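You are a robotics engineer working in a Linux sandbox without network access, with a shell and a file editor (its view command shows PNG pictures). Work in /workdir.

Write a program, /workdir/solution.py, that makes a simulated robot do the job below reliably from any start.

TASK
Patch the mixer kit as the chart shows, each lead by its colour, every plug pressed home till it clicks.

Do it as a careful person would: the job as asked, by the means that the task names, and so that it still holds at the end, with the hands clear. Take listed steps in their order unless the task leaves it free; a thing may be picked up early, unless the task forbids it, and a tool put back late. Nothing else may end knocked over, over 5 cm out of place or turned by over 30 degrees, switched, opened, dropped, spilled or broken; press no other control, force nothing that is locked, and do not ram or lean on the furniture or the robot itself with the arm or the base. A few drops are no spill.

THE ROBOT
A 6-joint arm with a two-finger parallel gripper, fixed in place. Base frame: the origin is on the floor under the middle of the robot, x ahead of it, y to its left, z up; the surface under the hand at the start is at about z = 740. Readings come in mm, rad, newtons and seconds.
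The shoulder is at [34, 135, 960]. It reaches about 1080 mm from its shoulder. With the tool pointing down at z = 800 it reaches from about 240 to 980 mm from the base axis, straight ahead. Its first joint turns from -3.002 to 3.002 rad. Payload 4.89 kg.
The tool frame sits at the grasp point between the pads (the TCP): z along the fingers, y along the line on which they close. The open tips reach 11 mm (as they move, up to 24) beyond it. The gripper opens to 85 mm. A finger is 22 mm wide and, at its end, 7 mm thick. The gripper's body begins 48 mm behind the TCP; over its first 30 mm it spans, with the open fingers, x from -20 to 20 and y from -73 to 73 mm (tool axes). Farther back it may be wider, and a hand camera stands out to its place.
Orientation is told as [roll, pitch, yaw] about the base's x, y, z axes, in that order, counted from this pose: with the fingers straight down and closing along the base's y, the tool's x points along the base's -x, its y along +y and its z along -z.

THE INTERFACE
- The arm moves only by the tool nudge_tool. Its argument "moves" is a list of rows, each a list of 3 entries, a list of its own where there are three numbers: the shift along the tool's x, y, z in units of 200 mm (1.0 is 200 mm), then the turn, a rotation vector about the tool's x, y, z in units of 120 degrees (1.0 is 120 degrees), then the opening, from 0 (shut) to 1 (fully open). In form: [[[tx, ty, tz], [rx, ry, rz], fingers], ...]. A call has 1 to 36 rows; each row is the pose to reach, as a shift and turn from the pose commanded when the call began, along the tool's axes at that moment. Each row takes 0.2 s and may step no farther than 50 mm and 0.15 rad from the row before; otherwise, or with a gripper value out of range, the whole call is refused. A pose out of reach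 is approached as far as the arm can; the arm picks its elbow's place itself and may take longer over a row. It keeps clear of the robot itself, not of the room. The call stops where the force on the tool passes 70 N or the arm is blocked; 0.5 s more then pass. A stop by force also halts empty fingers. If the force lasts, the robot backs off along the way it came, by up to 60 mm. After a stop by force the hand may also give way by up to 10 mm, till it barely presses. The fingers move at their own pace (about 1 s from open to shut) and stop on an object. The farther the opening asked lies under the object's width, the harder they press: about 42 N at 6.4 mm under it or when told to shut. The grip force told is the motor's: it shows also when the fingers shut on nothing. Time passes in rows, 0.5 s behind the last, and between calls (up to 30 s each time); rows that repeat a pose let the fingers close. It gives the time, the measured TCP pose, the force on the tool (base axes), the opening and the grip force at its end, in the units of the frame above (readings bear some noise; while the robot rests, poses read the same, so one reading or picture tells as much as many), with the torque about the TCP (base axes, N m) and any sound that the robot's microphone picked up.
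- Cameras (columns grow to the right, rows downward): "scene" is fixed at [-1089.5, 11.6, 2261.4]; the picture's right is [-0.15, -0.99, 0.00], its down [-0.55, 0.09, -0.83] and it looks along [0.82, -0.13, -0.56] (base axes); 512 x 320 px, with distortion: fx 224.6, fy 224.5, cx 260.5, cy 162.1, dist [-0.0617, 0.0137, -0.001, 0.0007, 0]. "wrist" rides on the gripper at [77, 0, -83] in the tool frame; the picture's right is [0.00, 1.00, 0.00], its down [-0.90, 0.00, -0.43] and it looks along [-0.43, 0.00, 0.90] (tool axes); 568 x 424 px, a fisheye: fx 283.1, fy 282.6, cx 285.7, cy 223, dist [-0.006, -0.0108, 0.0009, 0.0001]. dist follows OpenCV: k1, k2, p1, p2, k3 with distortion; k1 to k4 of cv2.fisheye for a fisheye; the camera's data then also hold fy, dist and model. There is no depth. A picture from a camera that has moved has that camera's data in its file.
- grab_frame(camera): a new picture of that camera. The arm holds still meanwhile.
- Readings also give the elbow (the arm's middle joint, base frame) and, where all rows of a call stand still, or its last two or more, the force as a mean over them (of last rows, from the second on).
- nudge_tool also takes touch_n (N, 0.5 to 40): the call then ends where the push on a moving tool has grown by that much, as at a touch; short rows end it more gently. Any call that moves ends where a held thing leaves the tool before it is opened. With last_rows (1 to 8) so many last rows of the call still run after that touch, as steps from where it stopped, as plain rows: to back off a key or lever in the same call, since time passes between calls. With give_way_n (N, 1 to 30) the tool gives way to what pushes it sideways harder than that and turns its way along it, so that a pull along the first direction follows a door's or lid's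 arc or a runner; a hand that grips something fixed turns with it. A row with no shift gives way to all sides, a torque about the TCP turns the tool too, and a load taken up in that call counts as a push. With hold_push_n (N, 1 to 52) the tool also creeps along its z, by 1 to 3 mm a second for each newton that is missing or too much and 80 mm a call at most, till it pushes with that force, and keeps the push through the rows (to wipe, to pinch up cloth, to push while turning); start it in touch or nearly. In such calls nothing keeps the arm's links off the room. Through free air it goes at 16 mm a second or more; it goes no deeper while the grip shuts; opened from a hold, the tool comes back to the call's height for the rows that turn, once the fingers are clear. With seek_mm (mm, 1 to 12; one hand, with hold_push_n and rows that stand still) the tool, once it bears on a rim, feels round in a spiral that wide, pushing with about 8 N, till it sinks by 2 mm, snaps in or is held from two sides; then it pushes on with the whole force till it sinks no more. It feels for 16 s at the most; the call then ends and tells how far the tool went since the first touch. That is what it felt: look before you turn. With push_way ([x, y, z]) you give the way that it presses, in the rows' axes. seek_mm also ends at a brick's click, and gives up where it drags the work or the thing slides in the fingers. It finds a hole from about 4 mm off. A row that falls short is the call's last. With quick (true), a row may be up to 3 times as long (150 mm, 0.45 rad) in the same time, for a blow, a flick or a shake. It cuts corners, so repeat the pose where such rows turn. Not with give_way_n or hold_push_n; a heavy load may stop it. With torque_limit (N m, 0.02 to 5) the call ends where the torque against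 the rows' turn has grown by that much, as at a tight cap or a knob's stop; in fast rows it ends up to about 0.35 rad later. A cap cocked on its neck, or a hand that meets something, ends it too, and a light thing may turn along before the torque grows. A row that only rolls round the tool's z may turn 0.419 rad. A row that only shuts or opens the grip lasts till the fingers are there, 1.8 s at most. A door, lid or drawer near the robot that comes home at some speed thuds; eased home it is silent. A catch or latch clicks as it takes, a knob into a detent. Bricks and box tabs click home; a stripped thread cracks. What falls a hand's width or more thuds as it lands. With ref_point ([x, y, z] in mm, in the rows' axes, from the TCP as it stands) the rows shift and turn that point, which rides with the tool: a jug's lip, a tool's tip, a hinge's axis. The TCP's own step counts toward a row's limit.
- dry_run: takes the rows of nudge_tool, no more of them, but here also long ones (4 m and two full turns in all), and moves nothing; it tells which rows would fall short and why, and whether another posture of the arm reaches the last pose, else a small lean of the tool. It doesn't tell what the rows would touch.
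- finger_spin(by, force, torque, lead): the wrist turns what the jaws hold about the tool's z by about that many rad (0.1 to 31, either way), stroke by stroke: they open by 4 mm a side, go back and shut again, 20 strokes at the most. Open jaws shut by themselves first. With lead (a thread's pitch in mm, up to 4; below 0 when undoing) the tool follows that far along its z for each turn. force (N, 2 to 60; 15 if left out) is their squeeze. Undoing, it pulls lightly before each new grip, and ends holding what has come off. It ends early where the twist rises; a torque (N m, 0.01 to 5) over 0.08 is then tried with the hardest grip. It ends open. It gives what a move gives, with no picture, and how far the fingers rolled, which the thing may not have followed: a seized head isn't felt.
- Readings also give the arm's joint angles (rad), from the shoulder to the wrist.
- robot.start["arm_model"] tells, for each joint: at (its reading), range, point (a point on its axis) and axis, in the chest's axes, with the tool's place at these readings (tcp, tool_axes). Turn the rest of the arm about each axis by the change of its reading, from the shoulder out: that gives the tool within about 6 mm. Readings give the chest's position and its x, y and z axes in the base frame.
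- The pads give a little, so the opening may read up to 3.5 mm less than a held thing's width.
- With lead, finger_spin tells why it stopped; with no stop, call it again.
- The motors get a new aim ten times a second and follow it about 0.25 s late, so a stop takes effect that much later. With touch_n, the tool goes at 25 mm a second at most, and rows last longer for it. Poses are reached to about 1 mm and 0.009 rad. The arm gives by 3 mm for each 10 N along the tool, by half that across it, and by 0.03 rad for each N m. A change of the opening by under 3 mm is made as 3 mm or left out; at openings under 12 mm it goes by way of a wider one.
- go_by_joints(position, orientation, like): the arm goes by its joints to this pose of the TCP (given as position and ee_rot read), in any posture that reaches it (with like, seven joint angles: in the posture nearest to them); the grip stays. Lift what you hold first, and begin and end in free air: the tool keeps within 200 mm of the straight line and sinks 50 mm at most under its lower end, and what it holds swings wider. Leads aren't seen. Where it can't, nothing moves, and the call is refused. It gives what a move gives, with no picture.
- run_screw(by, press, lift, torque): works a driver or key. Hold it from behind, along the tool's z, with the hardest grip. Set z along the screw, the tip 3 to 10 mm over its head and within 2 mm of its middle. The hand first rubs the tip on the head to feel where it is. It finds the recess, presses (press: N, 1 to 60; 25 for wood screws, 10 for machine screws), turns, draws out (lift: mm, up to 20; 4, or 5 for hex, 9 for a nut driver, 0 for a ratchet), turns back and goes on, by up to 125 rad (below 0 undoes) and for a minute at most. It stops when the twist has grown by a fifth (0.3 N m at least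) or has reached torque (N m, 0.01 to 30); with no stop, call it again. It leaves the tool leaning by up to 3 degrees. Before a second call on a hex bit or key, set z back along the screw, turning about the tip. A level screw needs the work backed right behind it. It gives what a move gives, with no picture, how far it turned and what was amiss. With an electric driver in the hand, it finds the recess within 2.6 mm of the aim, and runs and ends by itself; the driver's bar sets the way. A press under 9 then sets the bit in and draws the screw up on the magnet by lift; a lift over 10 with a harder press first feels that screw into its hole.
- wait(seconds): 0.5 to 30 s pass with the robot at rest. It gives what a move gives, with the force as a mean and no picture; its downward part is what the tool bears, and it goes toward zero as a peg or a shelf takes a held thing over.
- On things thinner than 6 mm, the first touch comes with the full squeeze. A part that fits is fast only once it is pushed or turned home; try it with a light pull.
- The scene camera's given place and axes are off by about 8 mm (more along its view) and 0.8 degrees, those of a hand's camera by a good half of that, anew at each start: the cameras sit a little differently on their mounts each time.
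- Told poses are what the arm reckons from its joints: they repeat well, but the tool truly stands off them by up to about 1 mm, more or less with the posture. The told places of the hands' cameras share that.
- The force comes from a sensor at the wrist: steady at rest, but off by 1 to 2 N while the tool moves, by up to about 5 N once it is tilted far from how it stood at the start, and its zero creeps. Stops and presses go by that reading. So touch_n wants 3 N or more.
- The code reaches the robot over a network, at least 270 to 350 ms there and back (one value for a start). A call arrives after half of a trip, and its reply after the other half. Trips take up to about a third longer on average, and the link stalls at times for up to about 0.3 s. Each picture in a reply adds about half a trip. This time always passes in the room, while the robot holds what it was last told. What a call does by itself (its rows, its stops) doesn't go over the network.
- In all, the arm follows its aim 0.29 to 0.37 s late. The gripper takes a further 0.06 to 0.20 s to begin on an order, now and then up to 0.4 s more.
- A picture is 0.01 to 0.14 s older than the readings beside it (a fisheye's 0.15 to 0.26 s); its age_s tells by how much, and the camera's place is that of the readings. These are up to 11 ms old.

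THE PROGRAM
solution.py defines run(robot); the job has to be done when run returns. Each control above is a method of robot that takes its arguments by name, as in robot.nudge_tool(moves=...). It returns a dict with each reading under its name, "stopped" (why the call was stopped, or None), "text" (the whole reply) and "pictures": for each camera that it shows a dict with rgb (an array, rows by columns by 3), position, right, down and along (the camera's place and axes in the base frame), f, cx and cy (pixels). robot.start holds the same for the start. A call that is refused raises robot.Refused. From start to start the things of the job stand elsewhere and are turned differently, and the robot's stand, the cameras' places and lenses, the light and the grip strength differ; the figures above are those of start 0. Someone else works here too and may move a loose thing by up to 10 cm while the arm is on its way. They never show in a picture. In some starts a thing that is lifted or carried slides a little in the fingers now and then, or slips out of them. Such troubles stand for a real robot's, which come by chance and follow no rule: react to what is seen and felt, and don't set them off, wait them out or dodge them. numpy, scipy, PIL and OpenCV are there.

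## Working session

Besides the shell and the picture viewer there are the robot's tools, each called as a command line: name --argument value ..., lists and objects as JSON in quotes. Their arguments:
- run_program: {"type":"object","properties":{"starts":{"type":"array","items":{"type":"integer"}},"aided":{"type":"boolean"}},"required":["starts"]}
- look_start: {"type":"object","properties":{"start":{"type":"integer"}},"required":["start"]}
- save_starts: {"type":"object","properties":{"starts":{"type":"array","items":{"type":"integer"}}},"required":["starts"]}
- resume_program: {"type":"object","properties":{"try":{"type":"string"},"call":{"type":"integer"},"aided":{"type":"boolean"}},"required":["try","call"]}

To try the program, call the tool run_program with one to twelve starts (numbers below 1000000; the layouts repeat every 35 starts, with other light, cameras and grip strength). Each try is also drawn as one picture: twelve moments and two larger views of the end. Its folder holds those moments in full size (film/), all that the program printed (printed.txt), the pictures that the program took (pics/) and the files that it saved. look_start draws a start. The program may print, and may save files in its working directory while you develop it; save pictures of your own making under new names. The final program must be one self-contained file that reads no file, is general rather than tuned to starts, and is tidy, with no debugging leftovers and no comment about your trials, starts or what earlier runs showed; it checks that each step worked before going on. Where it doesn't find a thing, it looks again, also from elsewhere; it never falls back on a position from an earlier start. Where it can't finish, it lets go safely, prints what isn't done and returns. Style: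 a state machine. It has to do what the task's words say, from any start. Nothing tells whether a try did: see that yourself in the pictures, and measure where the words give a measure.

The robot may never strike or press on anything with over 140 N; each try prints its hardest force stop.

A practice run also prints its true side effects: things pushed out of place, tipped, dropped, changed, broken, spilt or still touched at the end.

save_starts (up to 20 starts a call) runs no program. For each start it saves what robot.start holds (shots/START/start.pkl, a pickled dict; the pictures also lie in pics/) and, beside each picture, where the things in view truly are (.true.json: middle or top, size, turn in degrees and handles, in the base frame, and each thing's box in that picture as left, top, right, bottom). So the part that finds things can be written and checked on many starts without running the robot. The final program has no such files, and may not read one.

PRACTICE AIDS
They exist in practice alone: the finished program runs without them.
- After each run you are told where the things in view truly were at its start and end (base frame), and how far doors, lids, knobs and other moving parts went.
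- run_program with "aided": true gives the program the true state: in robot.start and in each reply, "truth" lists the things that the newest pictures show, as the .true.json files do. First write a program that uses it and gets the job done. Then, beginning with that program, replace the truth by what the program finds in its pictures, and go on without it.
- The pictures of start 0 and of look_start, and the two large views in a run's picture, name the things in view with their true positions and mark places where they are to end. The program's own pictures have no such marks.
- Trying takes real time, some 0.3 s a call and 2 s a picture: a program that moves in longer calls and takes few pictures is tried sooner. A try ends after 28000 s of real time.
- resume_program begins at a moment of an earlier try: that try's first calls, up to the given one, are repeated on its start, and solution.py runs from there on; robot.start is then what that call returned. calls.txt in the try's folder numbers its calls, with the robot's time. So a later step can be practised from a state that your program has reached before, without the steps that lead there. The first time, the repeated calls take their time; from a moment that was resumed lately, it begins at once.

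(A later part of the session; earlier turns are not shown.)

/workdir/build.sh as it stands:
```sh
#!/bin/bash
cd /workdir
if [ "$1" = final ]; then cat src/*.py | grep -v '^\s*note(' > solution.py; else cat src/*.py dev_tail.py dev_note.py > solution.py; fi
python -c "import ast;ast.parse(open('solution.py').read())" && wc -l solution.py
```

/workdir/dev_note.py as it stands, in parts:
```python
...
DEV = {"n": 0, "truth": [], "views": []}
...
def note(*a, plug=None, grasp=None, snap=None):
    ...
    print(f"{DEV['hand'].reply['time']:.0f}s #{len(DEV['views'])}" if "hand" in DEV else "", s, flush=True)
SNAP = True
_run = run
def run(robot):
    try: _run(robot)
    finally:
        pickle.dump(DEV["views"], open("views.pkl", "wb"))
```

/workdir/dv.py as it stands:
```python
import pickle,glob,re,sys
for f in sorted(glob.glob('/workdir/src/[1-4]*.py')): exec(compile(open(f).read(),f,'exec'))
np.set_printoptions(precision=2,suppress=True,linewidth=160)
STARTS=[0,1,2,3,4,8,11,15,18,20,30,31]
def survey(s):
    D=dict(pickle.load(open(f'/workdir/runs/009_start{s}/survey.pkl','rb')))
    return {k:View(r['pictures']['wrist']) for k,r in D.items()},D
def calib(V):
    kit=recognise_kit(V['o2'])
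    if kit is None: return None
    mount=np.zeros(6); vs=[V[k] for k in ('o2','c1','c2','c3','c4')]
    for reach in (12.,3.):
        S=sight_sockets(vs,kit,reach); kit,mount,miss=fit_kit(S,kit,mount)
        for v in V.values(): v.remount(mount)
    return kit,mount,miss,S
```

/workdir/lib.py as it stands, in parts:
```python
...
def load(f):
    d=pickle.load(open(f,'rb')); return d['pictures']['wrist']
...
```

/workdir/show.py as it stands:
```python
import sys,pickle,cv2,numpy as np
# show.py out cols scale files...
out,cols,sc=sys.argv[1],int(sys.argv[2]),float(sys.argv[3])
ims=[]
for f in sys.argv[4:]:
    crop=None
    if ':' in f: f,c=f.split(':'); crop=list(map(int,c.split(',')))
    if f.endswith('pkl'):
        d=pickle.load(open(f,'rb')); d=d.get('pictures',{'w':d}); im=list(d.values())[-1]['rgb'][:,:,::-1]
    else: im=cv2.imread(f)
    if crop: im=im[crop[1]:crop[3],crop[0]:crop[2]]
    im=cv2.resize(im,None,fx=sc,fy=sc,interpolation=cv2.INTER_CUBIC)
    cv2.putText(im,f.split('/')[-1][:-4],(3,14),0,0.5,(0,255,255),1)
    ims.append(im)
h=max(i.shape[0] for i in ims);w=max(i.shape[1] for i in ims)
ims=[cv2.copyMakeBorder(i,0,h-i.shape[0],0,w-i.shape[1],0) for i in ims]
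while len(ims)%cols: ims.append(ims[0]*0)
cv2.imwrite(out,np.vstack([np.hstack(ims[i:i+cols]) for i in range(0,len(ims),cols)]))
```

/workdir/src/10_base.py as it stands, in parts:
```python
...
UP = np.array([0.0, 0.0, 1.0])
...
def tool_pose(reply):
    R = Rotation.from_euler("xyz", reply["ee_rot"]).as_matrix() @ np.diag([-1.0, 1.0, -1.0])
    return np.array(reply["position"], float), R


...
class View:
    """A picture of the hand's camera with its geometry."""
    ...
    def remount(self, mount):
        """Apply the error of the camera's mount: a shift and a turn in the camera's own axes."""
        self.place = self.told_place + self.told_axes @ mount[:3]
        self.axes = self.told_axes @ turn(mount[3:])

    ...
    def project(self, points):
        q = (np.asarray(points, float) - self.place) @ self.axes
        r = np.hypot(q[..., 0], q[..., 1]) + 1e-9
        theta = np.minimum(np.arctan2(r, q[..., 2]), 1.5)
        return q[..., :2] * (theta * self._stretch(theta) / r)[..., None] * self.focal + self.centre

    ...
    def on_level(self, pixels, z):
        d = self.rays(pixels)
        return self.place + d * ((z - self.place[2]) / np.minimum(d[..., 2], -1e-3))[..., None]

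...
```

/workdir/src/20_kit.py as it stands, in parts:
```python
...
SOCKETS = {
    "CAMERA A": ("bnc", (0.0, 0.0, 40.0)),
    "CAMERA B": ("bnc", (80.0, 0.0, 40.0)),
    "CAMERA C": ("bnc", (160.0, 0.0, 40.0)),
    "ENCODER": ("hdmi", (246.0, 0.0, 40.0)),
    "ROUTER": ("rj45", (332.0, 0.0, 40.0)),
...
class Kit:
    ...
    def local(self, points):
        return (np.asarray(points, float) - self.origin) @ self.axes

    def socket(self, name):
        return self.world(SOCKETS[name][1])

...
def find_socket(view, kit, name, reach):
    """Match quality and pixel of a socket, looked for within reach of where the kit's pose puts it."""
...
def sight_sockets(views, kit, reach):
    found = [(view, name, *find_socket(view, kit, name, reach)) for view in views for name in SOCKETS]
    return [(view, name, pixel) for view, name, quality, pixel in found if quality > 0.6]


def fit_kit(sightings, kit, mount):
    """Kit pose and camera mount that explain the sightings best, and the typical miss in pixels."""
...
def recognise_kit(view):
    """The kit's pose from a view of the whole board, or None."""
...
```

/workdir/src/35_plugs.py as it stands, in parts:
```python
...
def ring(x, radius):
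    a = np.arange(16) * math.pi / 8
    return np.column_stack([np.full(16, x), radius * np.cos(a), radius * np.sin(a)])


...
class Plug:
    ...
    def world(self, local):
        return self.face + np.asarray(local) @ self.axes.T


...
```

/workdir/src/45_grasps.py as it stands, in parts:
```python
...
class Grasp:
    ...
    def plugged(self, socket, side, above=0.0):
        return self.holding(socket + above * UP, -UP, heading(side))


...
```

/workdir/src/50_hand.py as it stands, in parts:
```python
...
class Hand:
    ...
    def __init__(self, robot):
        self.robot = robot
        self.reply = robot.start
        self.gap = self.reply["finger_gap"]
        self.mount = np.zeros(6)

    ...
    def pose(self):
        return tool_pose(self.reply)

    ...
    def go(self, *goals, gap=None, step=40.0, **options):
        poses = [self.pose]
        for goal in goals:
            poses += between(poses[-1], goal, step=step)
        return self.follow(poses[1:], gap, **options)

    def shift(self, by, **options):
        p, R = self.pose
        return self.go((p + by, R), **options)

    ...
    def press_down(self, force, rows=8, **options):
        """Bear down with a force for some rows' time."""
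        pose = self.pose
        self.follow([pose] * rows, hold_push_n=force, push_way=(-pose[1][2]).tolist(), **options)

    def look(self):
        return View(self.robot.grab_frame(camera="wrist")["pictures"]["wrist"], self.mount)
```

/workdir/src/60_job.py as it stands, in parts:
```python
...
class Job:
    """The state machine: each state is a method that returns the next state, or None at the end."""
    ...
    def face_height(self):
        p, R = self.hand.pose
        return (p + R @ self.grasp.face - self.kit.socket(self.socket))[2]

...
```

run_program --starts '[30]' --aided true

```text
start 30: the program ran to its end; ended at 601 s after 205 calls; force stops 0; side effects: none; picture: runs/011_start30/film.png
truly, at the start (base frame, mm): red lead middle [603.0, 361.0, 743.0]; red plug middle [587.0, 244.0, 747.0], turned -177.0 degrees; red plug middle [631.0, 246.0, 747.0], turned -177.0 degrees; yellow lead middle [774.0, 363.0, 743.0]; yellow plug middle [707.0, 265.0, 747.0], turned 157.0 degrees; yellow plug middle [748.0, 247.0, 747.0], turned 156.0 degrees; blue lead middle [513.0, 368.0, 743.0]; blue plug middle [491.0, 251.0, 747.0], turned 180.0 degrees; blue plug middle [535.0, 251.0, 747.0], turned 180.0 degrees; black lead middle [614.0, -473.0, 744.0]; black plug middle [626.0, -356.0, 746.0], turned -13.0 degrees; black plug middle [661.0, -365.0, 746.0], turned -16.0 degrees; green lead middle [553.0, -518.0, 744.0]; green plug middle [524.0, -396.0, 746.0], turned 7.0 degrees; green plug middle [563.0, -406.0, 747.0], turned 10.0 degrees
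truly, at the end (base frame, mm): red lead middle [517.0, 161.0, 796.0]; red plug middle [544.0, 105.0, 798.0], turned -127.0 degrees; yellow lead middle [502.0, 104.0, 811.0]; yellow plug middle [545.0, 26.0, 795.0], turned -179.0 degrees; yellow plug middle [412.0, 36.0, 750.0], turned 131.0 degrees; blue lead middle [513.0, 368.0, 743.0]
search [-139.4  201.9    0. ] [[red [-14.  47.   7.]] [yellow [-141.  204.    7.]] [yellow [-159.  164.    7.]]] [1.80 1.39]
523s #69 measured 0.88 2 ang [606.6   0.1  -0. ] z 746.6 | err [-0.1  1.  -0.4] true yaw 247.0 tilt 90
523s #69 grasp 60.00 30.00 0.00
529s #70 pregrasp 0.00 [0. 0. 0.] ang [606.6   0.1  -0. ] z 746.6 | err [-0.1  1.  -0.4] true yaw 247.0 tilt 90
533s #70 gripped 14.40 38.70 | inhand err(way,across,top) [ 0.1 -1.2  0.5] tilt 90
537s #71 hover | inhand err(way,across,top) [ 0.4 -0.4  0.6] tilt 0
547s #71 seek 3.84 [0.80 3.00 -6.80] stopped in row 4: it sank and bears again, or is h None
549s #71  push 16 0.14 [-1.3  1.9 12.3] snap
558s #72 released
558s #72 ===== yellow IN 3
561s #73 search [-130. -110.    0.] [[yellow [148.  63.   7.]] [blue [-145.  -54.    7.]] [blue [-145.  -10.    7.]]] []
569s #74 search [160. 110.   0.] [[red [-30.  51.   7.]] [red [-20. -11.   7.]] [yellow [ 37. -27.   7.]] [yellow [-39. 202.   7.]]] [20.00]
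579s #75 measured 0.88 1 ang [356.4  21.1   0. ] z 750.0 | err [-1.9 -0.8 -1.4] true yaw 12.0 tilt 73
579s #75 grasp 30.00 30.00 None
586s #76 pregrasp 0.46 [2.7 0.6 0. ] ang [357.6  21.   -0. ] z 750.0 | err [ 0.6 -0.3 -0.4] true yaw 12.0 tilt 73
590s #76 gripped 14.40 39.20 | inhand err(way,across,top) [1.9 1.  1.4] tilt 73
590s #76 no tow path
601s #76 laid [  66. -130.    7.]
601s #76 ===== yellow IN 3
601s #76 ===== yellow IN 3
601s #76 ===== yellow IN 3
601s #76 ===== yellow IN 3
601s #76 ===== yellow IN 3
601s #76 ===== blue CAMERA C
601s #76 ===== blue CAMERA C
601s #76 ===== blue CAMERA C
601s #76 ===== blue CAMERA C
601s #76 ===== blue CAMERA C
601s #76 ===== blue CAMERA C
601s #76 ===== blue IN 1
601s #76 ===== blue IN 1
601s #76 ===== blue IN 1
601s #76 ===== blue IN 1
601s #76 ===== blue IN 1
601s #76 ===== blue IN 1
601s #76 ===== green ROUTER
601s #76 ===== green ROUTER
601s #76 ===== green ROUTER
601s #76 ===== green ROUTER
601s #76 ===== green ROUTER
601s #76 ===== green ROUTER
601s #76 ===== green NETWORK
601s #76 ===== green NETWORK
601s #76 ===== green NETWORK
601s #76 ===== green NETWORK
601s #76 ===== green NETWORK
601s #76 ===== green NETWORK
601s #76 ===== black ENCODER
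601s #76 ===== black ENCODER
601s #76 ===== black ENCODER
601s #76 ===== black ENCODER
601s #76 ===== black ENCODER
601s #76 ===== black ENCODER
601s #76 ===== black PROGRAM
601s #76 ===== black PROGRAM
601s #76 ===== black PROGRAM
601s #76 ===== black PROGRAM
601s #76 ===== black PROGRAM
601s #76 ===== black PROGRAM
```

```bash
cd /workdir && grep -v 'pregrasp\|=====' runs/011_start30/printed.txt | cut -c1-170 | head -70; python show.py v/a.png 3 0.8 runs/011_start30/snap*.png
```

```text
20s #6 kit [544.8 104.4 739.5   4.7] 0.13 35
27s #8 search [-170.  110.    0.] [[red [-137.   42.    7.]] [red [-139.   86.    7.]] [yellow [-141.  204.    7.]] [yellow [-159.  164.    7.]] [blue [-144.   -9.    7.]
42s #10 measured 0.89 2 ang [272.9   0.6  -0. ] z 746.1 | err [ 0.1 -0.3 -0.9] true yaw -87.0 tilt 90
42s #10 grasp 60.00 30.00 0.00
52s #11 gripped 14.40 38.70 | inhand err(way,across,top) [-0.1  0.2  0.8] tilt 90
56s #12 hover | inhand err(way,across,top) [-0.7  0.2  0.8] tilt 1
73s #12 seek 5.83 [0.10 -2.90 -5.30] stopped in row 4: it sank and bears again, or is h None
75s #12  push 16 5.86 [-1.3  2.2 14.4] None
78s #12  push 20 5.73 [-2.1  3.4 19.1] None
80s #12  push 24 5.69 [-2.9  4.  23.5] None
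83s #12  push 28 5.55 [-3.5  4.4 26.9] None
86s #12  push 32 5.43 [-3.8  2.5 30.9] None
88s #12  push 36 4.99 [-4.6  2.5 35. ] None
90s #12  push 40 3.52 [-5.4  3.1 38.8] None
100s #13 released
103s #14 search [-130. -110.    0.] [[blue [-145.  -54.    7.]] [blue [-145.  -10.    7.]]] []
107s #15 search [160. 110.   0.] [[red [-23. -11.   7.]] [red [-105.   96.    7.]]] [1.48]
124s #17 measured 0.92 2 ang [361.3   0.7   0. ] z 746.3 | err [-1.8 -0.9 -0.7] true yaw 1.0 tilt 90
124s #17 grasp 30.00 26.00 None
134s #18 gripped 14.40 39.20 | inhand err(way,across,top) [ 1.8 -2.1  0.8] tilt 90
148s #19 laid [ -14. -130.    7.]
152s #20 search [-130. -110.    0.] [[red [  1. -84.   7.]] [red [50. 53.  7.]] [blue [-145.  -10.    7.]] [blue [-146.  -54.    7.]]] [20.40]
160s #21 measured 0.96 1 ang [604.8   2.7   0. ] z 745.6 | err [-0.   0.3 -1.3] true yaw 246.0 tilt 90
160s #21 grasp 30.00 30.00 None
169s #22 touched [-0.8  0.3  4.3]
172s #22 gripped 14.40 38.60 | inhand err(way,across,top) [ 0.  -0.7  1.3] tilt 90
187s #23 laid [  12.9 -124.5    7. ]
190s #24 search [-130. -110.    0.] [[red [  19. -123.    7.]] [red [38. 65.  7.]] [red [-49. -29.   7.]] [blue [-145.   -9.    7.]] [blue [-144.  -53.    7.]]] [1.76]
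199s #25 measured 0.98 1 ang [547.5  -2.    0. ] z 749.4 | err [ 0.1  0.4 -0.7] true yaw 204.0 tilt 80
199s #25 grasp 45.00 30.00 0.00
208s #26 touched [ 0.9  0.1 24.6]
211s #26 gripped 0.00 31.60 | inhand err(way,across,top) [-0.4 -2.5  0.6] tilt 77
217s #27 search [-130. -110.    0.] [[red [  18. -124.    7.]] [red [25. 29.  7.]] [blue [-145.  -54.    7.]] [blue [-144.   -9.    7.]]] [1.76]
224s #28 measured 1.00 1 ang [552.7   5.9  -0. ] z 750.3 | err [-0.3  0.6  0.4] true yaw 204.0 tilt 79
224s #28 grasp 55.00 30.00 0.00
236s #29 gripped 14.40 39.40 | inhand err(way,across,top) [ 0.3 -0.6 -0.3] tilt 79
240s #30 hover | inhand err(way,across,top) [-8.1 -0.6 -1.3] tilt 6
250s #30 seek -4.16 [0.30 -0.70 -3.60] stopped in row 4: it sank and bears again, or is h None
258s #31 released
262s #32 search [-130. -110.    0.] [[red [33. 46.  7.]] [blue [-144.  -10.    7.]] [blue [-145.  -54.    7.]]] []
267s #33 search [160. 110.   0.] [[red [-29.  51.   7.]] [red [-23. -11.   7.]]] []
274s #34 search [-170.  110.    0.] [[red [-12.  50.   7.]] [red [ 23. -11.   7.]] [red [ 62. -33.   7.]] [yellow [-141.  204.    7.]] [yellow [-158.  163.    7.]] [blue 
282s #35 search [-330.   60.    0.] [[yellow [-157.  163.    7.]] [yellow [-139.  203.    7.]] [blue [-143.   -9.    7.]] [blue [-143.  -53.    7.]]] []
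288s #36 search [ 450. -110.    0.] [[black [ 204. -355.    6.]] [green [504. -21.   6.]]] []
291s #37 search [500. 110.   0.] [[black [461.  81.   6.]] [black [470. 114.   6.]] [green [513.  18.   6.]] [green [504. -21.   6.]]] []
294s #38 search [660.  60.   0.] [[black [469. 116.   6.]] [black [461.  80.   6.]] [black [ 822. -146.    6.]] [green [512.  17.   6.]] [green [502. -22.   6.]]] []
308s #39 search [-12.  50.   0.] [[red [-20.  51.   7.]] [red [7. 1. 7.]] [red [-76. -54.   7.]] [yellow [-162.  165.    7.]] [blue [-147.  -10.    7.]] [blue [-147.  -54
325s #41 measured 0.20 2 ang [505.4  38.7  -0. ] z 800.1 | err [ 53.8 -27.3  46.6] true yaw -37.0 tilt 2
331s #42 search [-20.  51.   0.] [[red [-19.  52.   7.]] [red [9. 1. 7.]] [red [-74. -55.   7.]] [blue [-146.   -9.    7.]] [blue [-146.  -53.    7.]]] [20.00]
348s #44 measured 0.23 2 ang [503.5  42.1  -0. ] z 801.5 | err [ 48.4 -25.7  49.3] true yaw -37.0 tilt 2
354s #45 search [-19.  52.   0.] [[red [-20.  54.   7.]] [red [9. 1. 7.]] [red [-75. -56.   7.]] [yellow [-163.  162.    7.]] [blue [-146.  -53.    7.]] [blue [-146.   -9
371s #47 measured 0.25 2 ang [508.3  44.4   0. ] z 797.9 | err [ 48.9 -30.7  48.7] true yaw -37.0 tilt 2
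376s #48 search [-20.1  54.    0. ] [[red [-19.  51.   7.]] [red [8. 2. 7.]] [yellow [-162.  161.    7.]] [blue [-146.  -53.    7.]] [blue [-146.  -10.    7.]]] []
383s #49 search [-170.  110.    0.] [[red [-12.  50.   7.]] [red [ 23. -11.   7.]] [red [ 62. -39.   7.]] [red [-33.  53.   7.]] [yellow [-141.  204.    7.]] [yellow [-15
394s #50 search [160. 110.   0.] [[red [-30.  51.   7.]] [red [-23. -11.   7.]]] []
401s #51 search [-130. -110.    0.] [[blue [-145.  -10.    7.]] [blue [-145.  -53.    7.]]] []
405s #52 search [-330.   60.    0.] [[yellow [-157.  163.    7.]] [yellow [-139.  203.    7.]] [blue [-143.  -53.    7.]] [blue [-143.   -9.    7.]]] []
411s #53 search [ 450. -110.    0.] [[black [ 204. -352.    6.]] [green [504. -21.   6.]]] []
414s #54 search [500. 110.   0.] [[black [461.  81.   6.]] [black [470. 114.   6.]] [green [513.  18.   6.]] [green [503. -21.   6.]]] []
417s #55 search [660.  60.   0.] [[black [470. 116.   6.]] [black [461.  80.   6.]] [black [ 822. -145.    6.]] [green [512.  17.   6.]] [green [503. -22.   6.]]] []
431s #56 search [-30.1  51.    0. ] [[red [-18.  51.   7.]] [red [10.  2.  7.]] [blue [-145.  -10.    7.]] [blue [-145.  -54.    7.]]] []
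437s #57 search [-170.  110.    0.] [[red [-12.  50.   7.]] [red [ 23. -11.   7.]] [red [ 62. -38.   7.]] [red [-33.  53.   7.]] [yellow [-141.  204.    7.]] [yellow [-15
447s #58 search [-130. -110.    0.] [[red [33. 46.  7.]] [blue [-145.  -53.    7.]] [blue [-145.   -9.    7.]]] []
453s #59 search [160. 110.   0.] [[red [-29.  51.   7.]] [red [-22. -10.   7.]]] []
461s #60 search [-330.   60.    0.] [[yellow [-139.  202.    7.]] [blue [-142.  -10.    7.]] [blue [-142.  -54.    7.]]] []
468s #61 search [ 450. -110.    0.] [[black [ 204. -355.    6.]] [green [504. -21.   6.]]] []
471s #62 search [500. 110.   0.] [[black [461.  81.   6.]] [black [470. 117.   6.]] [green [513.  18.   6.]] [green [504. -21.   6.]]] []
474s #63 search [660.  60.   0.] [[black [470. 114.   6.]] [black [461.  81.   6.]] [black [ 823. -146.    6.]] [green [512.  17.   6.]] [green [502. -22.   6.]]] []
487s #64 search [-29.1  51.    0. ] [[red [-19.  51.   7.]] [red [9. 2. 7.]] [red [-73. -56.   7.]] [blue [-146.   -9.    7.]] [blue [-146.  -53.    7.]]] [20.00]
504s #66 measured 0.21 2 ang [504.1  41.4  -0. ] z 800.6 | err [ 50.1 -26.3  48.5] true yaw -37.0 tilt 2
```

View /workdir/v/a.png

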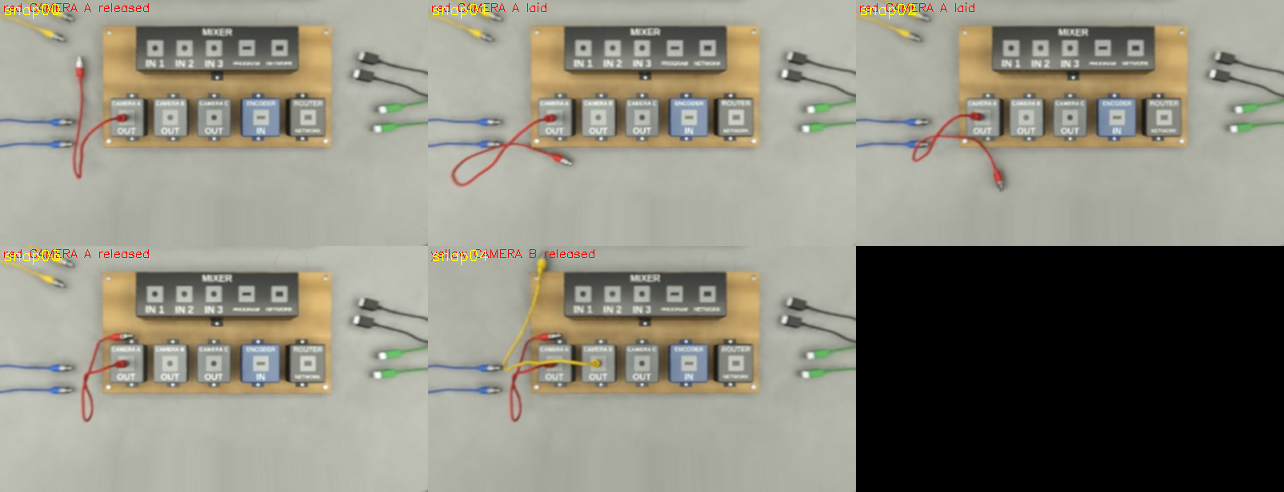

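```bash
cd /workdir && python - <<'E'
s=open('dev_note.py').read()
s=s[:s.index('SNAP = True')]
s+='''SNAP = True
class _Counting:
    def __init__(s, r, n): s.r, s.n, s.start, s.Refused = r, n, r.start, r.Refused
    def __getattr__(s, k):
        def f(**kw):
            s.n += 1
            return getattr(s.r, k)(**kw)
        return f
class _P(pickle.Pickler):
    def persistent_id(s, o):
        if isinstance(o, _Counting): return "ROBOT"
        if isinstance(o, type) and globals().get(o.__name__) is o: return o.__name__
class _U(pickle.Unpickler):
    def persistent_load(s, i): return s.robot if i == "ROBOT" else globals()[i]
def run(robot):
    import glob
    robot = _Counting(robot, RESUME[1] if RESUME else 0)
    if RESUME:
        f = sorted(glob.glob(f"/workdir/runs/{RESUME[0]}/st{RESUME[1]:03d}_*.pkl"))[0]
        u = _U(open(f, "rb")); u.robot = robot; name, job = u.load(); job.hand.reply = robot.start; DEV["hand"] = job.hand
        for k, v in Job(robot).__dict__.items(): job.__dict__.setdefault(k, v)
    else:
        job = Job(robot); name = "find_kit"
    state = getattr(job, name)
    try:
        k = 0
        while state is not None:
            if state.__name__ in KEEP:
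                k += 1
                with open(f"st{robot.n:03d}_{k:03d}_{state.__name__}.pkl", "wb") as f: _P(f).dump((state.__name__, job))
            if state.__name__ in HOOKS: state = HOOKS[state.__name__](job)
            else: state = state()
    finally:
        pickle.dump(DEV["views"], open("views.pkl", "wb"))
'''
open('dev_note.py','w').write(s)
E
cat > dev_tail.py <<'E'


ORDER = ["red", "yellow", "blue", "green", "black"]
LIKED = {"CAMERA A": 0, "CAMERA B": 0, "CAMERA C": 0, "ENCODER": 90, "ROUTER": 90,
         "IN 1": 90, "IN 2": 0, "IN 3": 0, "PROGRAM": -90, "NETWORK": -90}
RESUME = None
KEEP = ("next_plug", "carry", "plug_in", "lay_down")
def probe(j):
    h = j.hand; k = j.kit; nose = j.plug.shape["nose"]; S = k.socket(j.socket)
    for du, dv in [(0,0),(1,0),(-1,0),(0,1),(0,-1),(2,0),(-2,0),(0,2),(0,-2),(3,0),(-3,0)]:
        P = S + du * k.u + dv * k.v
        h.go(j.grasp.plugged(P, j.side, nose + 3))
        h.go(j.grasp.plugged(P, j.side, 2), step=1.5, touch_n=3)
        h.look()
        note("probe", du, dv, j.face_height(), k.local(h.pose[0] + h.pose[1] @ j.grasp.face), h.force @ k.axes, grasp=j.grasp)
        h.go(j.grasp.plugged(P, j.side, nose + 3))
HOOKS = {"plug_in": probe}
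E
./build.sh
```

```text
1264 solution.py
```

run_program --starts '[30]' --aided true

```text
start 30: the program ran to its end; ended at 107 s after 70 calls; force stops 0; side effects: wj red lead a is still touched; picture: runs/012_start30/film.png
truly, at the start (base frame, mm): red lead middle [603.0, 361.0, 743.0]; red plug middle [587.0, 244.0, 747.0], turned -177.0 degrees; red plug middle [631.0, 246.0, 747.0], turned -177.0 degrees; yellow lead middle [774.0, 363.0, 743.0]; yellow plug middle [707.0, 265.0, 747.0], turned 157.0 degrees; yellow plug middle [748.0, 247.0, 747.0], turned 156.0 degrees; blue lead middle [513.0, 368.0, 743.0]; blue plug middle [491.0, 251.0, 747.0], turned 180.0 degrees; blue plug middle [535.0, 251.0, 747.0], turned 180.0 degrees; black lead middle [614.0, -473.0, 744.0]; black plug middle [626.0, -356.0, 746.0], turned -13.0 degrees; black plug middle [661.0, -365.0, 746.0], turned -16.0 degrees; green lead middle [553.0, -518.0, 744.0]; green plug middle [524.0, -396.0, 746.0], turned 7.0 degrees; green plug middle [563.0, -406.0, 747.0], turned 10.0 degrees
truly, at the end (base frame, mm): red lead middle [526.0, 196.0, 797.0]; red plug middle [544.0, 105.0, 808.0], turned 176.0 degrees; red plug middle [657.0, 198.0, 747.0], turned -104.0 degrees; yellow lead middle [774.0, 363.0, 743.0]; yellow plug middle [707.0, 265.0, 747.0], turned 157.0 degrees; yellow plug middle [748.0, 247.0, 747.0], turned 156.0 degrees; blue lead middle [513.0, 368.0, 743.0]; blue plug middle [491.0, 251.0, 747.0], turned 180.0 degrees; black lead middle [614.0, -473.0, 744.0]; patch chart middle [889.0, -56.0, 873.0], turned -91.0 degrees
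20s #6 kit [544.8 104.4 739.4   4.7] 0.13 35
23s #7 ===== red CAMERA A
27s #8 search [-170.  110.    0.] [[red [-139.   86.    7.]] [red [-137.   42.    7.]] [yellow [-141.  204.    7.]] [yellow [-158.  164.    7.]] [blue [-144.   -9.    7.]] [blue [-144.  -53.    7.]]] [0.78 0.67]
41s #10 measured 0.86 2 ang [273.1   0.9  -0. ] z 746.2 | err [ 0.2 -0.2 -0.8] true yaw -87.0 tilt 90
41s #10 grasp 60.00 30.00 0.00
48s #11 pregrasp 0.00 [0. 0. 0.] ang [273.1   0.9  -0. ] z 746.2 | err [ 0.2 -0.2 -0.8] true yaw -87.0 tilt 90
52s #11 gripped 14.40 38.70 | inhand err(way,across,top) [-0.2  1.   0.8] tilt 90
56s #12 hover | inhand err(way,across,top) [ 0.3 -0.6  1.1] tilt 2
59s #13 probe 0 0 10.28 [-0.5  0.2 50.3] [-0.7  0.4  0.8] | inhand err(way,across,top) [-0.3 -0.   0.8] tilt 2
64s #14 probe 1 0 10.35 [ 1.3 -0.1 50.4] [-0.4  0.7  0.7] | inhand err(way,across,top) [-0.2 -0.7  1.1] tilt 2
68s #15 probe -1 0 10.25 [-1.3  0.7 50.3] [-0.4  0.6  0.9] | inhand err(way,across,top) [-0.3 -0.5  0.7] tilt 2
73s #16 probe 0 1 10.35 [ 0.6  1.  50.4] [-0.1  0.5  0.8] | inhand err(way,across,top) [-0.2 -0.8  0.8] tilt 2
77s #17 probe 0 -1 10.17 [-0.1 -0.9 50.2] [-0.6  0.2  0.2] | inhand err(way,across,top) [-0.4 -0.1  1.3] tilt 2
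82s #18 probe 2 0 10.27 [ 1.9 -0.1 50.3] [-0.8  0.9  0.5] | inhand err(way,across,top) [-0.3 -0.6  1.4] tilt 2
86s #19 probe -2 0 10.22 [-1.3 -0.2 50.2] [-0.3  0.7  0.6] | inhand err(way,across,top) [-0.3 -0.7  0.7] tilt 3
91s #20 probe 0 2 10.16 [ 0.2  2.  50.2] [-0.5  0.8  0.6] | inhand err(way,across,top) [-0.4 -0.8  1. ] tilt 2
96s #21 probe 0 -2 10.23 [ 0.4 -1.8 50.2] [-0.4  1.   0.7] | inhand err(way,across,top) [-0.3 -0.   0.9] tilt 2
100s #22 probe 3 0 10.13 [ 3.4  0.6 50.1] [-0.2  0.8  0.4] | inhand err(way,across,top) [-0.4 -0.4  0.9] tilt 2
105s #23 probe -3 0 8.91 [-3.9  0.5 48.9] [-0.6  0.8  0.6] | inhand err(way,across,top) [-0.7 -0.2  1.1] tilt 2
```

```bash
cd /workdir && ls runs/012_start30 | grep st0; python - <<'E'
s=open('dev_tail.py').read()
s=s[:s.index('RESUME')]+'''RESUME = ("012_start30", 27)
KEEP = ()
def probe(j):
    h = j.hand; k = j.kit; nose = j.plug.shape["nose"]; S = k.socket(j.socket)
    for du, dv in [(3,0),(2,0),(1,0),(0,0),(-1,0),(-2,0),(-3,0),(-4,0),(-5,0),(-2,1),(-2,-1),(-2,2),(-2,-2),(-2,3),(-2,-3)]:
        P = S + du * k.u + dv * k.v
        h.go(j.grasp.plugged(P, j.side, nose + 2)); h.go(j.grasp.plugged(P, j.side, nose + 2))
        a = k.local(h.pose[0] + h.pose[1] @ j.grasp.face)
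        h.go(j.grasp.plugged(P, j.side, 3), step=1.0, touch_n=8)
        h.look()
        note("probe", du, dv, a, k.local(h.pose[0] + h.pose[1] @ j.grasp.face), h.force @ k.axes, bool(h.reply["stopped"]), h.clicked, grasp=j.grasp)
        h.go(j.grasp.plugged(P, j.side, nose + 3))
HOOKS = {"plug_in": probe}
'''
open('dev_tail.py','w').write(s)
E
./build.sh
```

```text
st014_001_next_plug.pkl
st024_002_carry.pkl
st026_003_plug_in.pkl
1265 solution.py
```

resume_program --try "runs/012_start30" --call 27 --aided true

```text
start 30: the program crashed; ended at 58 s after 0 calls; force stops 0; side effects: wj red lead a is still touched; picture: runs/013_start30/film.png
truly, at the start (base frame, mm): red lead middle [603.0, 361.0, 743.0]; red plug middle [587.0, 244.0, 747.0], turned -177.0 degrees; red plug middle [631.0, 246.0, 747.0], turned -177.0 degrees; yellow lead middle [774.0, 363.0, 743.0]; yellow plug middle [707.0, 265.0, 747.0], turned 157.0 degrees; yellow plug middle [748.0, 247.0, 747.0], turned 156.0 degrees; blue lead middle [513.0, 368.0, 743.0]; blue plug middle [491.0, 251.0, 747.0], turned 180.0 degrees; blue plug middle [535.0, 251.0, 747.0], turned 180.0 degrees; black lead middle [614.0, -473.0, 744.0]; black plug middle [626.0, -356.0, 746.0], turned -13.0 degrees; black plug middle [661.0, -365.0, 746.0], turned -16.0 degrees; green lead middle [553.0, -518.0, 744.0]; green plug middle [524.0, -396.0, 746.0], turned 7.0 degrees; green plug middle [563.0, -406.0, 747.0], turned 10.0 degrees
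truly, at the end (base frame, mm): red lead middle [532.0, 199.0, 818.0]; red plug middle [545.0, 103.0, 807.0], turned 177.0 degrees; red plug middle [658.0, 196.0, 751.0], turned -96.0 degrees; yellow lead middle [774.0, 363.0, 743.0]; yellow plug middle [707.0, 265.0, 747.0], turned 157.0 degrees; yellow plug middle [748.0, 247.0, 747.0], turned 156.0 degrees; blue lead middle [513.0, 368.0, 743.0]; blue plug middle [491.0, 251.0, 747.0], turned 180.0 degrees; black lead middle [614.0, -473.0, 744.0]; patch chart middle [889.0, -56.0, 873.0], turned -91.0 degrees
Traceback (most recent call last):
  File "solution.py", line 1250, in run
    f = sorted(glob.glob(f"/workdir/runs/{RESUME[0]}/st{RESUME[1]:03d}_*.pkl"))[0]
        ~~~~~~~~~~~~~~~~~~~~~~~~~~~~~~~~~~~~~~~~~~~~~~~~~~~~~~~~~~~~~~~~~~~~~~~^^^
IndexError: list index out of range
```

```bash
cd /workdir && sed -i 's/"012_start30", 27/"012_start30", 26/' dev_tail.py && ./build.sh
```

```text
1265 solution.py
```

resume_program --try "runs/012_start30" --call 26 --aided true

```text
start 30: the program ran to its end; ended at 150 s after 75 calls; force stops 0; side effects: wj red lead a is still touched; picture: runs/014_start30/film.png
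truly, at the start (base frame, mm): red lead middle [603.0, 361.0, 743.0]; red plug middle [587.0, 244.0, 747.0], turned -177.0 degrees; red plug middle [631.0, 246.0, 747.0], turned -177.0 degrees; yellow lead middle [774.0, 363.0, 743.0]; yellow plug middle [707.0, 265.0, 747.0], turned 157.0 degrees; yellow plug middle [748.0, 247.0, 747.0], turned 156.0 degrees; blue lead middle [513.0, 368.0, 743.0]; blue plug middle [491.0, 251.0, 747.0], turned 180.0 degrees; blue plug middle [535.0, 251.0, 747.0], turned 180.0 degrees; black lead middle [614.0, -473.0, 744.0]; black plug middle [626.0, -356.0, 746.0], turned -13.0 degrees; black plug middle [661.0, -365.0, 746.0], turned -16.0 degrees; green lead middle [553.0, -518.0, 744.0]; green plug middle [524.0, -396.0, 746.0], turned 7.0 degrees; green plug middle [563.0, -406.0, 747.0], turned 10.0 degrees
truly, at the end (base frame, mm): red lead middle [524.0, 195.0, 794.0]; red plug middle [541.0, 104.0, 807.0], turned 177.0 degrees; red plug middle [657.0, 198.0, 747.0], turned -104.0 degrees; yellow lead middle [774.0, 363.0, 743.0]; yellow plug middle [707.0, 265.0, 747.0], turned 157.0 degrees; yellow plug middle [748.0, 247.0, 747.0], turned 156.0 degrees; blue lead middle [513.0, 368.0, 743.0]; blue plug middle [491.0, 251.0, 747.0], turned 180.0 degrees; black lead middle [614.0, -473.0, 744.0]; patch chart middle [889.0, -56.0, 873.0], turned -91.0 degrees
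61s #1 probe 3 0 [ 2.8  0.1 52.2] [ 3.1  0.1 50.4] [-0.3  0.7  0.9] True False | inhand err(way,across,top) [-0.2  0.   1.2] tilt 2
67s #2 probe 2 0 [ 1.7  1.  52.2] [ 2.1  0.3 50.6] [-0.8  0.3  0.1] True False | inhand err(way,across,top) [-0.  -0.2  1.1] tilt 2
73s #3 probe 1 0 [ 1.4  0.2 52.1] [ 1.5  0.3 50.4] [-0.7  0.6  0.2] True False | inhand err(way,across,top) [-0.2 -1.1  0.9] tilt 2
79s #4 probe 0 0 [-0.4  0.8 52.3] [ 0.   0.6 50.3] [0.  0.6 1.3] True False | inhand err(way,across,top) [-0.3 -0.4  1.2] tilt 2
85s #5 probe -1 0 [-0.7 -0.7 51.9] [-0.6  0.1 50.1] [-1.   0.9  0.4] True False | inhand err(way,across,top) [-0.5  0.   0.8] tilt 2
92s #6 probe -2 0 [-1.7  0.1 52.1] [-2.1  0.1 46.9] [-0.9  1.4 -0.5] True False | inhand err(way,across,top) [-0.6  0.1  1.5] tilt 2
99s #7 probe -3 0 [-2.4  0.4 52. ] [-2.   0.3 46.8] [-0.4  1.7 -1.5] True False | inhand err(way,across,top) [-0.8 -0.1  1.3] tilt 2
105s #8 probe -4 0 [-4.  -0.4 52.6] [-3.5  0.2 49.6] [-1.2  0.7  0.2] True False | inhand err(way,across,top) [0.  0.  1.8] tilt 1
111s #9 probe -5 0 [-5.5 -0.5 51.7] [-4.8  0.3 47.2] [-0.5  0.7  1.1] True False | inhand err(way,across,top) [-0.4 -0.2  1.2] tilt 4
118s #10 probe -2 1 [-2.7  0.7 51.1] [-2.4  0.8 50.1] [-0.8  0.6  0.5] True False | inhand err(way,across,top) [-0.5 -0.6  1.7] tilt 4
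124s #11 probe -2 -1 [-1.8 -1.4 51.9] [-2.1 -1.2 50.3] [-0.9  1.1  1.3] True False | inhand err(way,across,top) [-0.3 -0.6  1.5] tilt 4
130s #12 probe -2 2 [-1.9  1.4 52. ] [-1.6  1.5 50. ] [-0.3  0.6  1.4] True False | inhand err(way,across,top) [-0.5 -0.3  1. ] tilt 5
136s #13 probe -2 -2 [-1.6 -2.3 52.1] [-1.2 -2.4 50.4] [-0.5  1.1  0.9] True False | inhand err(way,across,top) [-0.2 -0.4  1.5] tilt 5
142s #14 probe -2 3 [-2.   2.9 52.6] [-2.   3.1 50.3] [-0.6  0.4  0.6] True False | inhand err(way,across,top) [-0.2 -1.   1.3] tilt 4
148s #15 probe -2 -3 [-1.6 -3.1 52.1] [-2.5 -2.4 50.3] [-0.3  0.8  0.8] True False | inhand err(way,across,top) [-0.2 -0.3  0.9] tilt 5
```

```bash
cd /workdir && python - <<'E'
s=open('dev_tail.py').read()
s=s[:s.index('def probe')]+'''def probe(j):
    h = j.hand; k = j.kit; nose = j.plug.shape["nose"]; S = k.socket(j.socket)
    def where(): return k.local(h.pose[0] + h.pose[1] @ j.grasp.face)
    for du, dv, f in [(0,0,3),(1,1,3),(-4,-2,3),(0,0,5),(1,1,5),(-4,-2,5),(-2.3,0,5),(0,0,8),(1,1,8),(-4,-2,8)]:
        P = S + du * k.u + dv * k.v
        h.go(j.grasp.plugged(P, j.side, nose + 2))
        t = h.reply["time"]
        h.press_down(f, 3, seek_mm=5); r = h.reply
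        h.look()
        note("seek", du, dv, f, r["time"] - t, where(), h.force @ k.axes, str(r["stopped"])[17:45], grasp=j.grasp)
        if j.face_height() < nose - 1.5:
            h.go(j.grasp.plugged(S - 1.0 * k.u, j.side, j.face_height()), step=1)
            h.look()
            note("   centred", where(), h.force @ k.axes, grasp=j.grasp)
        h.shift(8 * UP)
HOOKS = {"plug_in": probe}
'''
open('dev_tail.py','w').write(s)
E
./build.sh
```

```text
1270 solution.py
```

resume_program --try "runs/012_start30" --call 26 --aided true

```text
start 30: the program ran to its end; ended at 213 s after 56 calls; force stops 0; side effects: wj red lead a is still touched; picture: runs/015_start30/film.png
truly, at the start (base frame, mm): red lead middle [603.0, 361.0, 743.0]; red plug middle [587.0, 244.0, 747.0], turned -177.0 degrees; red plug middle [631.0, 246.0, 747.0], turned -177.0 degrees; yellow lead middle [774.0, 363.0, 743.0]; yellow plug middle [707.0, 265.0, 747.0], turned 157.0 degrees; yellow plug middle [748.0, 247.0, 747.0], turned 156.0 degrees; blue lead middle [513.0, 368.0, 743.0]; blue plug middle [491.0, 251.0, 747.0], turned 180.0 degrees; blue plug middle [535.0, 251.0, 747.0], turned 180.0 degrees; black lead middle [614.0, -473.0, 744.0]; black plug middle [626.0, -356.0, 746.0], turned -13.0 degrees; black plug middle [661.0, -365.0, 746.0], turned -16.0 degrees; green lead middle [553.0, -518.0, 744.0]; green plug middle [524.0, -396.0, 746.0], turned 7.0 degrees; green plug middle [563.0, -406.0, 747.0], turned 10.0 degrees
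truly, at the end (base frame, mm): red lead middle [524.0, 188.0, 795.0]; red plug middle [544.0, 104.0, 809.0], turned 176.0 degrees; red plug middle [657.0, 197.0, 747.0], turned -101.0 degrees; yellow lead middle [774.0, 363.0, 743.0]; yellow plug middle [707.0, 265.0, 747.0], turned 157.0 degrees; yellow plug middle [748.0, 247.0, 747.0], turned 156.0 degrees; blue lead middle [513.0, 368.0, 743.0]; blue plug middle [491.0, 251.0, 747.0], turned 180.0 degrees; black lead middle [614.0, -473.0, 744.0]; patch chart middle [889.0, -56.0, 873.0], turned -91.0 degrees
64s #1 seek 0 0 3 6.90 [-2.6  0.3 48.7] [-0.9  0.6  2.8]  it sank and bears again, or | inhand err(way,across,top) [ 0.1 -0.   1. ] tilt 1
85s #2 seek 1 1 3 17.80 [ 1.7 -0.2 48.6] [-1.2  1.1  2.5]  | inhand err(way,across,top) [-0.  -0.3  0.4] tilt 10
103s #3 seek -4 -2 3 15.50 [ 1.   0.3 47.7] [-0.1  1.1  3. ]  it sank and bears again, or | inhand err(way,across,top) [-0.8 -0.   1. ] tilt 9
105s #4    centred [ 0.7  0.5 48.2] [ 3.9  1.7 -0.5] | inhand err(way,across,top) [-0.4 -0.3  0.8] tilt 7
120s #5 seek 0 0 5 11.50 [-1.2  0.5 46.9] [-0.5  2.   4.2]  it sank and bears again, or | inhand err(way,across,top) [-0.7 -0.3  1.3] tilt 5
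121s #6    centred [-1.2  0.5 46.9] [-2.6  2.5  1.6] | inhand err(way,across,top) [-0.7 -0.3  1.6] tilt 4
132s #7 seek 1 1 5 8.20 [-0.8  0.6 46.9] [-0.3  0.7  4.8]  it sank and bears again, or | inhand err(way,across,top) [-0.7 -0.4  0.7] tilt 6
134s #8    centred [-0.8  0.6 47.2] [0.4 1.6 0.4] | inhand err(way,across,top) [-0.4 -0.5  1.3] tilt 4
145s #9 seek -4 -2 5 8.20 [-3.   0.9 47.1] [-0.4  0.5  4.7]  it sank and bears again, or | inhand err(way,across,top) [-0.5 -0.7  1.3] tilt 1
147s #10    centred [-2.8  0.8 47.1] [-4.4  3.6 -0.3] | inhand err(way,across,top) [-0.4 -0.5  1.1] tilt 1
161s #11 seek -2.30 0 5 11.10 [-2.1  0.9 47. ] [-0.8  1.1  4.3]  it sank and bears again, or | inhand err(way,across,top) [-0.6 -0.8  1.4] tilt 2
163s #12    centred [-2.   0.6 47.1] [-2.2  3.   0.7] | inhand err(way,across,top) [-0.5 -0.4  1.4] tilt 2
173s #13 seek 0 0 8 7.10 [-1.2  0.8 45.7] [0.9 1.2 6.9]  it sank and bears again, or | inhand err(way,across,top) [-0.9 -0.7  1.3] tilt 4
175s #14    centred [-1.2  0.6 45.7] [-2.6  3.3 -0.3] | inhand err(way,across,top) [-0.8 -0.4  1.5] tilt 4
196s #15 seek 1 1 8 17.90 [-1.7  1.2 44.6] [-0.9  0.8  6.9]  | inhand err(way,across,top) [-1.  -0.3  0.9] tilt 4
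197s #16    centred [-1.5  0.8 44.6] [ 5.6 -5.4  8.7] | inhand err(way,across,top) [-1.  -0.6  0.9] tilt 3
210s #17 seek -4 -2 8 9.30 [-1.6  0.6 45.4] [-0.1  0.4  7.1]  it sank and bears again, or | inhand err(way,across,top) [-1.3 -1.   1.5] tilt 4
211s #18    centred [-1.9  0.6 45.2] [-4.7  3.2 -0.1] | inhand err(way,across,top) [-1.3 -0.3  1.2] tilt 2
```

```bash
cd /workdir && cat > t10.py <<'E'
from dv import *
R=pickle.load(open('runs/014_start30/views.pkl','rb'))
R0=pickle.load(open('runs/012_start30/views.pkl','rb'))
ims=[R0[10],R0[11],R[3],R[6]]
out=[cv2.resize(r['pictures']['wrist']['rgb'][150:350,186:386,::-1],None,fx=2,fy=2,interpolation=cv2.INTER_CUBIC) for r in ims]
full=[cv2.resize(r['pictures']['wrist']['rgb'][:,:,::-1],(533,398)) for r in (R0[9],R0[10],R0[11])]
a=np.hstack(out); b=np.hstack(full); b=cv2.copyMakeBorder(b,0,0,0,a.shape[1]-b.shape[1],0)
cv2.imwrite('v/a.png',np.vstack([b,a]))
E
python t10.py
```

```text
(no output)
```

View /workdir/v/a.png

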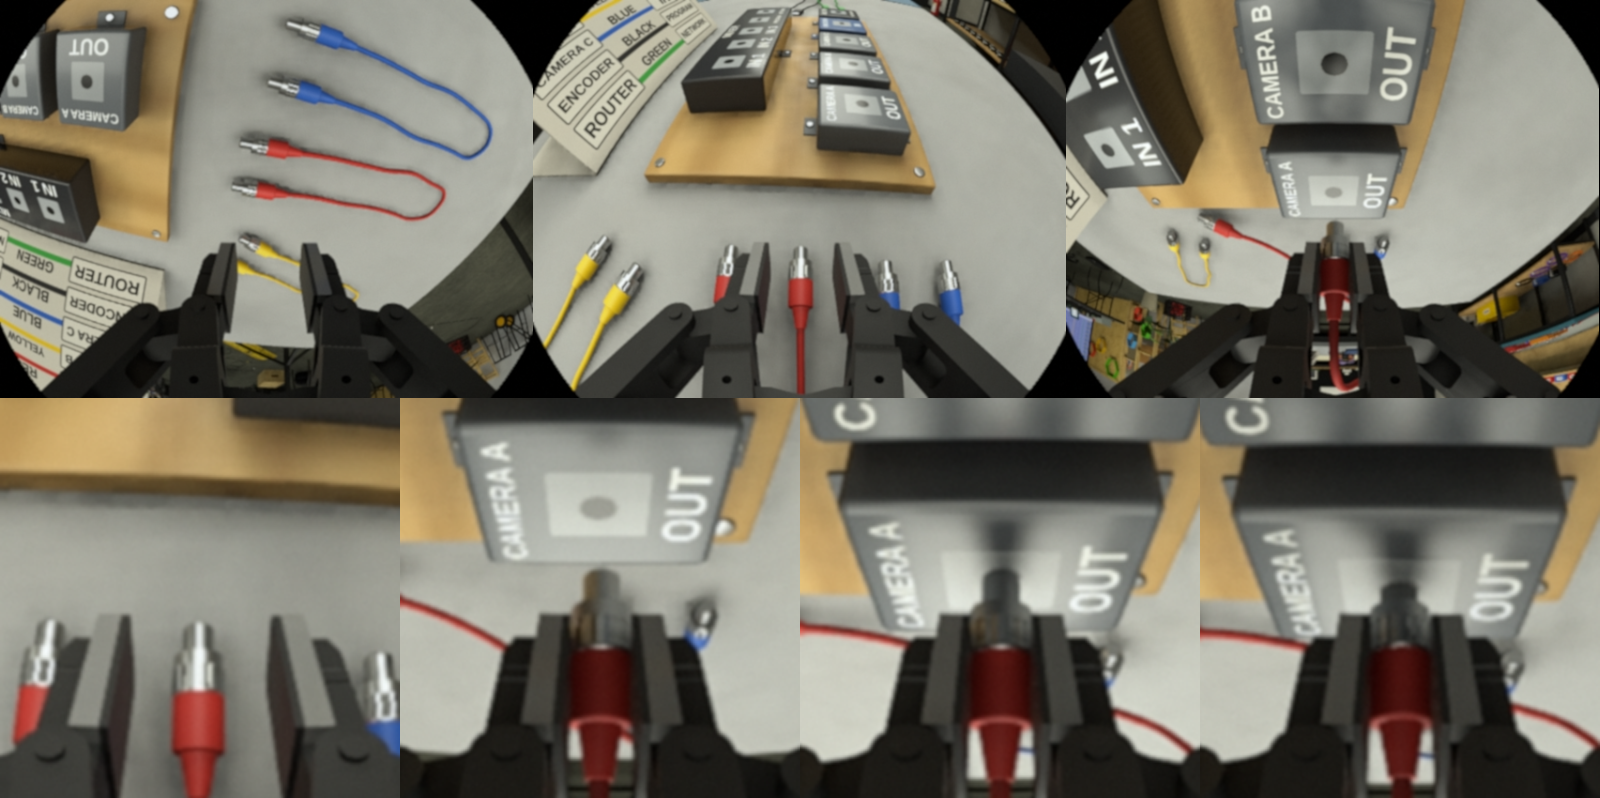

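```bash
cd /workdir && cat > dv.py <<'E'
import pickle,glob,re,sys
for f in sorted(glob.glob('/workdir/src/*.py')): exec(compile(open(f).read(),f,'exec'))
np.set_printoptions(precision=2,suppress=True,linewidth=160)
STARTS=[0,1,2,3,4,8,11,15,18,20,30,31]
def survey(s):
    D=dict(pickle.load(open(f'/workdir/runs/009_start{s}/survey.pkl','rb')))
    return {k:View(r['pictures']['wrist']) for k,r in D.items()},D
def calib(V):
    kit=recognise_kit(V['o2'])
    if kit is None: return None
    mount=np.zeros(6); vs=[V[k] for k in ('o2','c1','c2','c3','c4')]
    for reach in (12.,3.):
        S=sight_sockets(vs,kit,reach); kit,mount,miss=fit_kit(S,kit,mount)
        for v in V.values(): v.remount(mount)
    return kit,mount,miss,S
class _U(pickle.Unpickler):
    def persistent_load(s,i): return None if i=="ROBOT" else globals()[i]
def job(pat): return _U(open(sorted(glob.glob('/workdir/runs/'+pat))[0],'rb')).load()[1]
def replies(run): return pickle.load(open(f'/workdir/runs/{run}/views.pkl','rb'))
def zoom(view,box,sc,pts=(),col=(0,255,0)):
    x0,y0,x1,y1=box
    im=cv2.resize(view.rgb[y0:y1,x0:x1,::-1],None,fx=sc,fy=sc,interpolation=cv2.INTER_CUBIC)
    for q in (view.project(np.array(pts)) if len(pts) else []):
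        cv2.circle(im,(int(round((q[0]-x0+.5)*sc-.5)),int(round((q[1]-y0+.5)*sc-.5))),1,col,-1)
    return im
def note(*a,**k): pass
E
cat > t10.py <<'E'
from dv import *
j=job('012_start30/st026*'); R0=replies('012_start30'); k=j.kit
print(j.hand.mount)
out=[]
for r in (R0[10],R0[11],R0[12]):
    v=View(r['pictures']['wrist'],j.hand.mount); p,R=tool_pose(r); g=r['finger_gap']; tip=math.sqrt(57.15**2-(g/2-5)**2)-33.15
    pts=[p+R@[x,s*y,z] for x in (11,-11) for s in(1,-1) for y in (g/2,g/2+6.5) for z in (tip,)]+[p+R@[11,s*y,tip-37.5] for s in(1,-1) for y in (g/2,g/2+6.5)]
    if g<20:
        A=R@j.grasp.axes; f=p+R@j.grasp.face
        pts+=list(f+ring(10,4)@A.T)+list(f+ring(-12,7)@A.T)+list(f+ring(-28,7)@A.T)
        pts+=list(k.socket('CAMERA A')+ring(0,5)[:,[1,2,0]])
        for n in SOCKETS:
            q,px=find_socket(v,k,n,5)
            if q>0.5: print(n,round(q,2),k.local(v.on_level(px,k.socket(n)[2]))-SOCKETS[n][1])
    else: pts+=list(j.plug.world(ring(10,4)))+list(j.plug.world(ring(-12,7)))+list(j.plug.world(ring(-28,7)))
    out.append(zoom(v,(226,180,346,345),4,pts))
cv2.imwrite('v/a.png',np.hstack(out))
E
python t10.py
```

```text
[-0.82  0.03  3.6  -0.    0.   -0.  ]Traceback (most recent call last):
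  File "/workdir/t10.py", line 6, in <module>
    v=View(r['pictures']['wrist'],j.hand.mount); p,R=tool_pose(r); g=r['finger_gap']; tip=math.sqrt(57.15**2-(g/2-5)**2)-33.15
                                                     ~~~~~~~~~^^^
  File "/workdir/src/10_base.py", line 56, in tool_pose
    R = Rotation.from_euler("xyz", reply["ee_rot"]).as_matrix() @ np.diag([-1.0, 1.0, -1.0])
                                   ~~~~~^^^^^^^^^^
KeyError: 'ee_rot'
```

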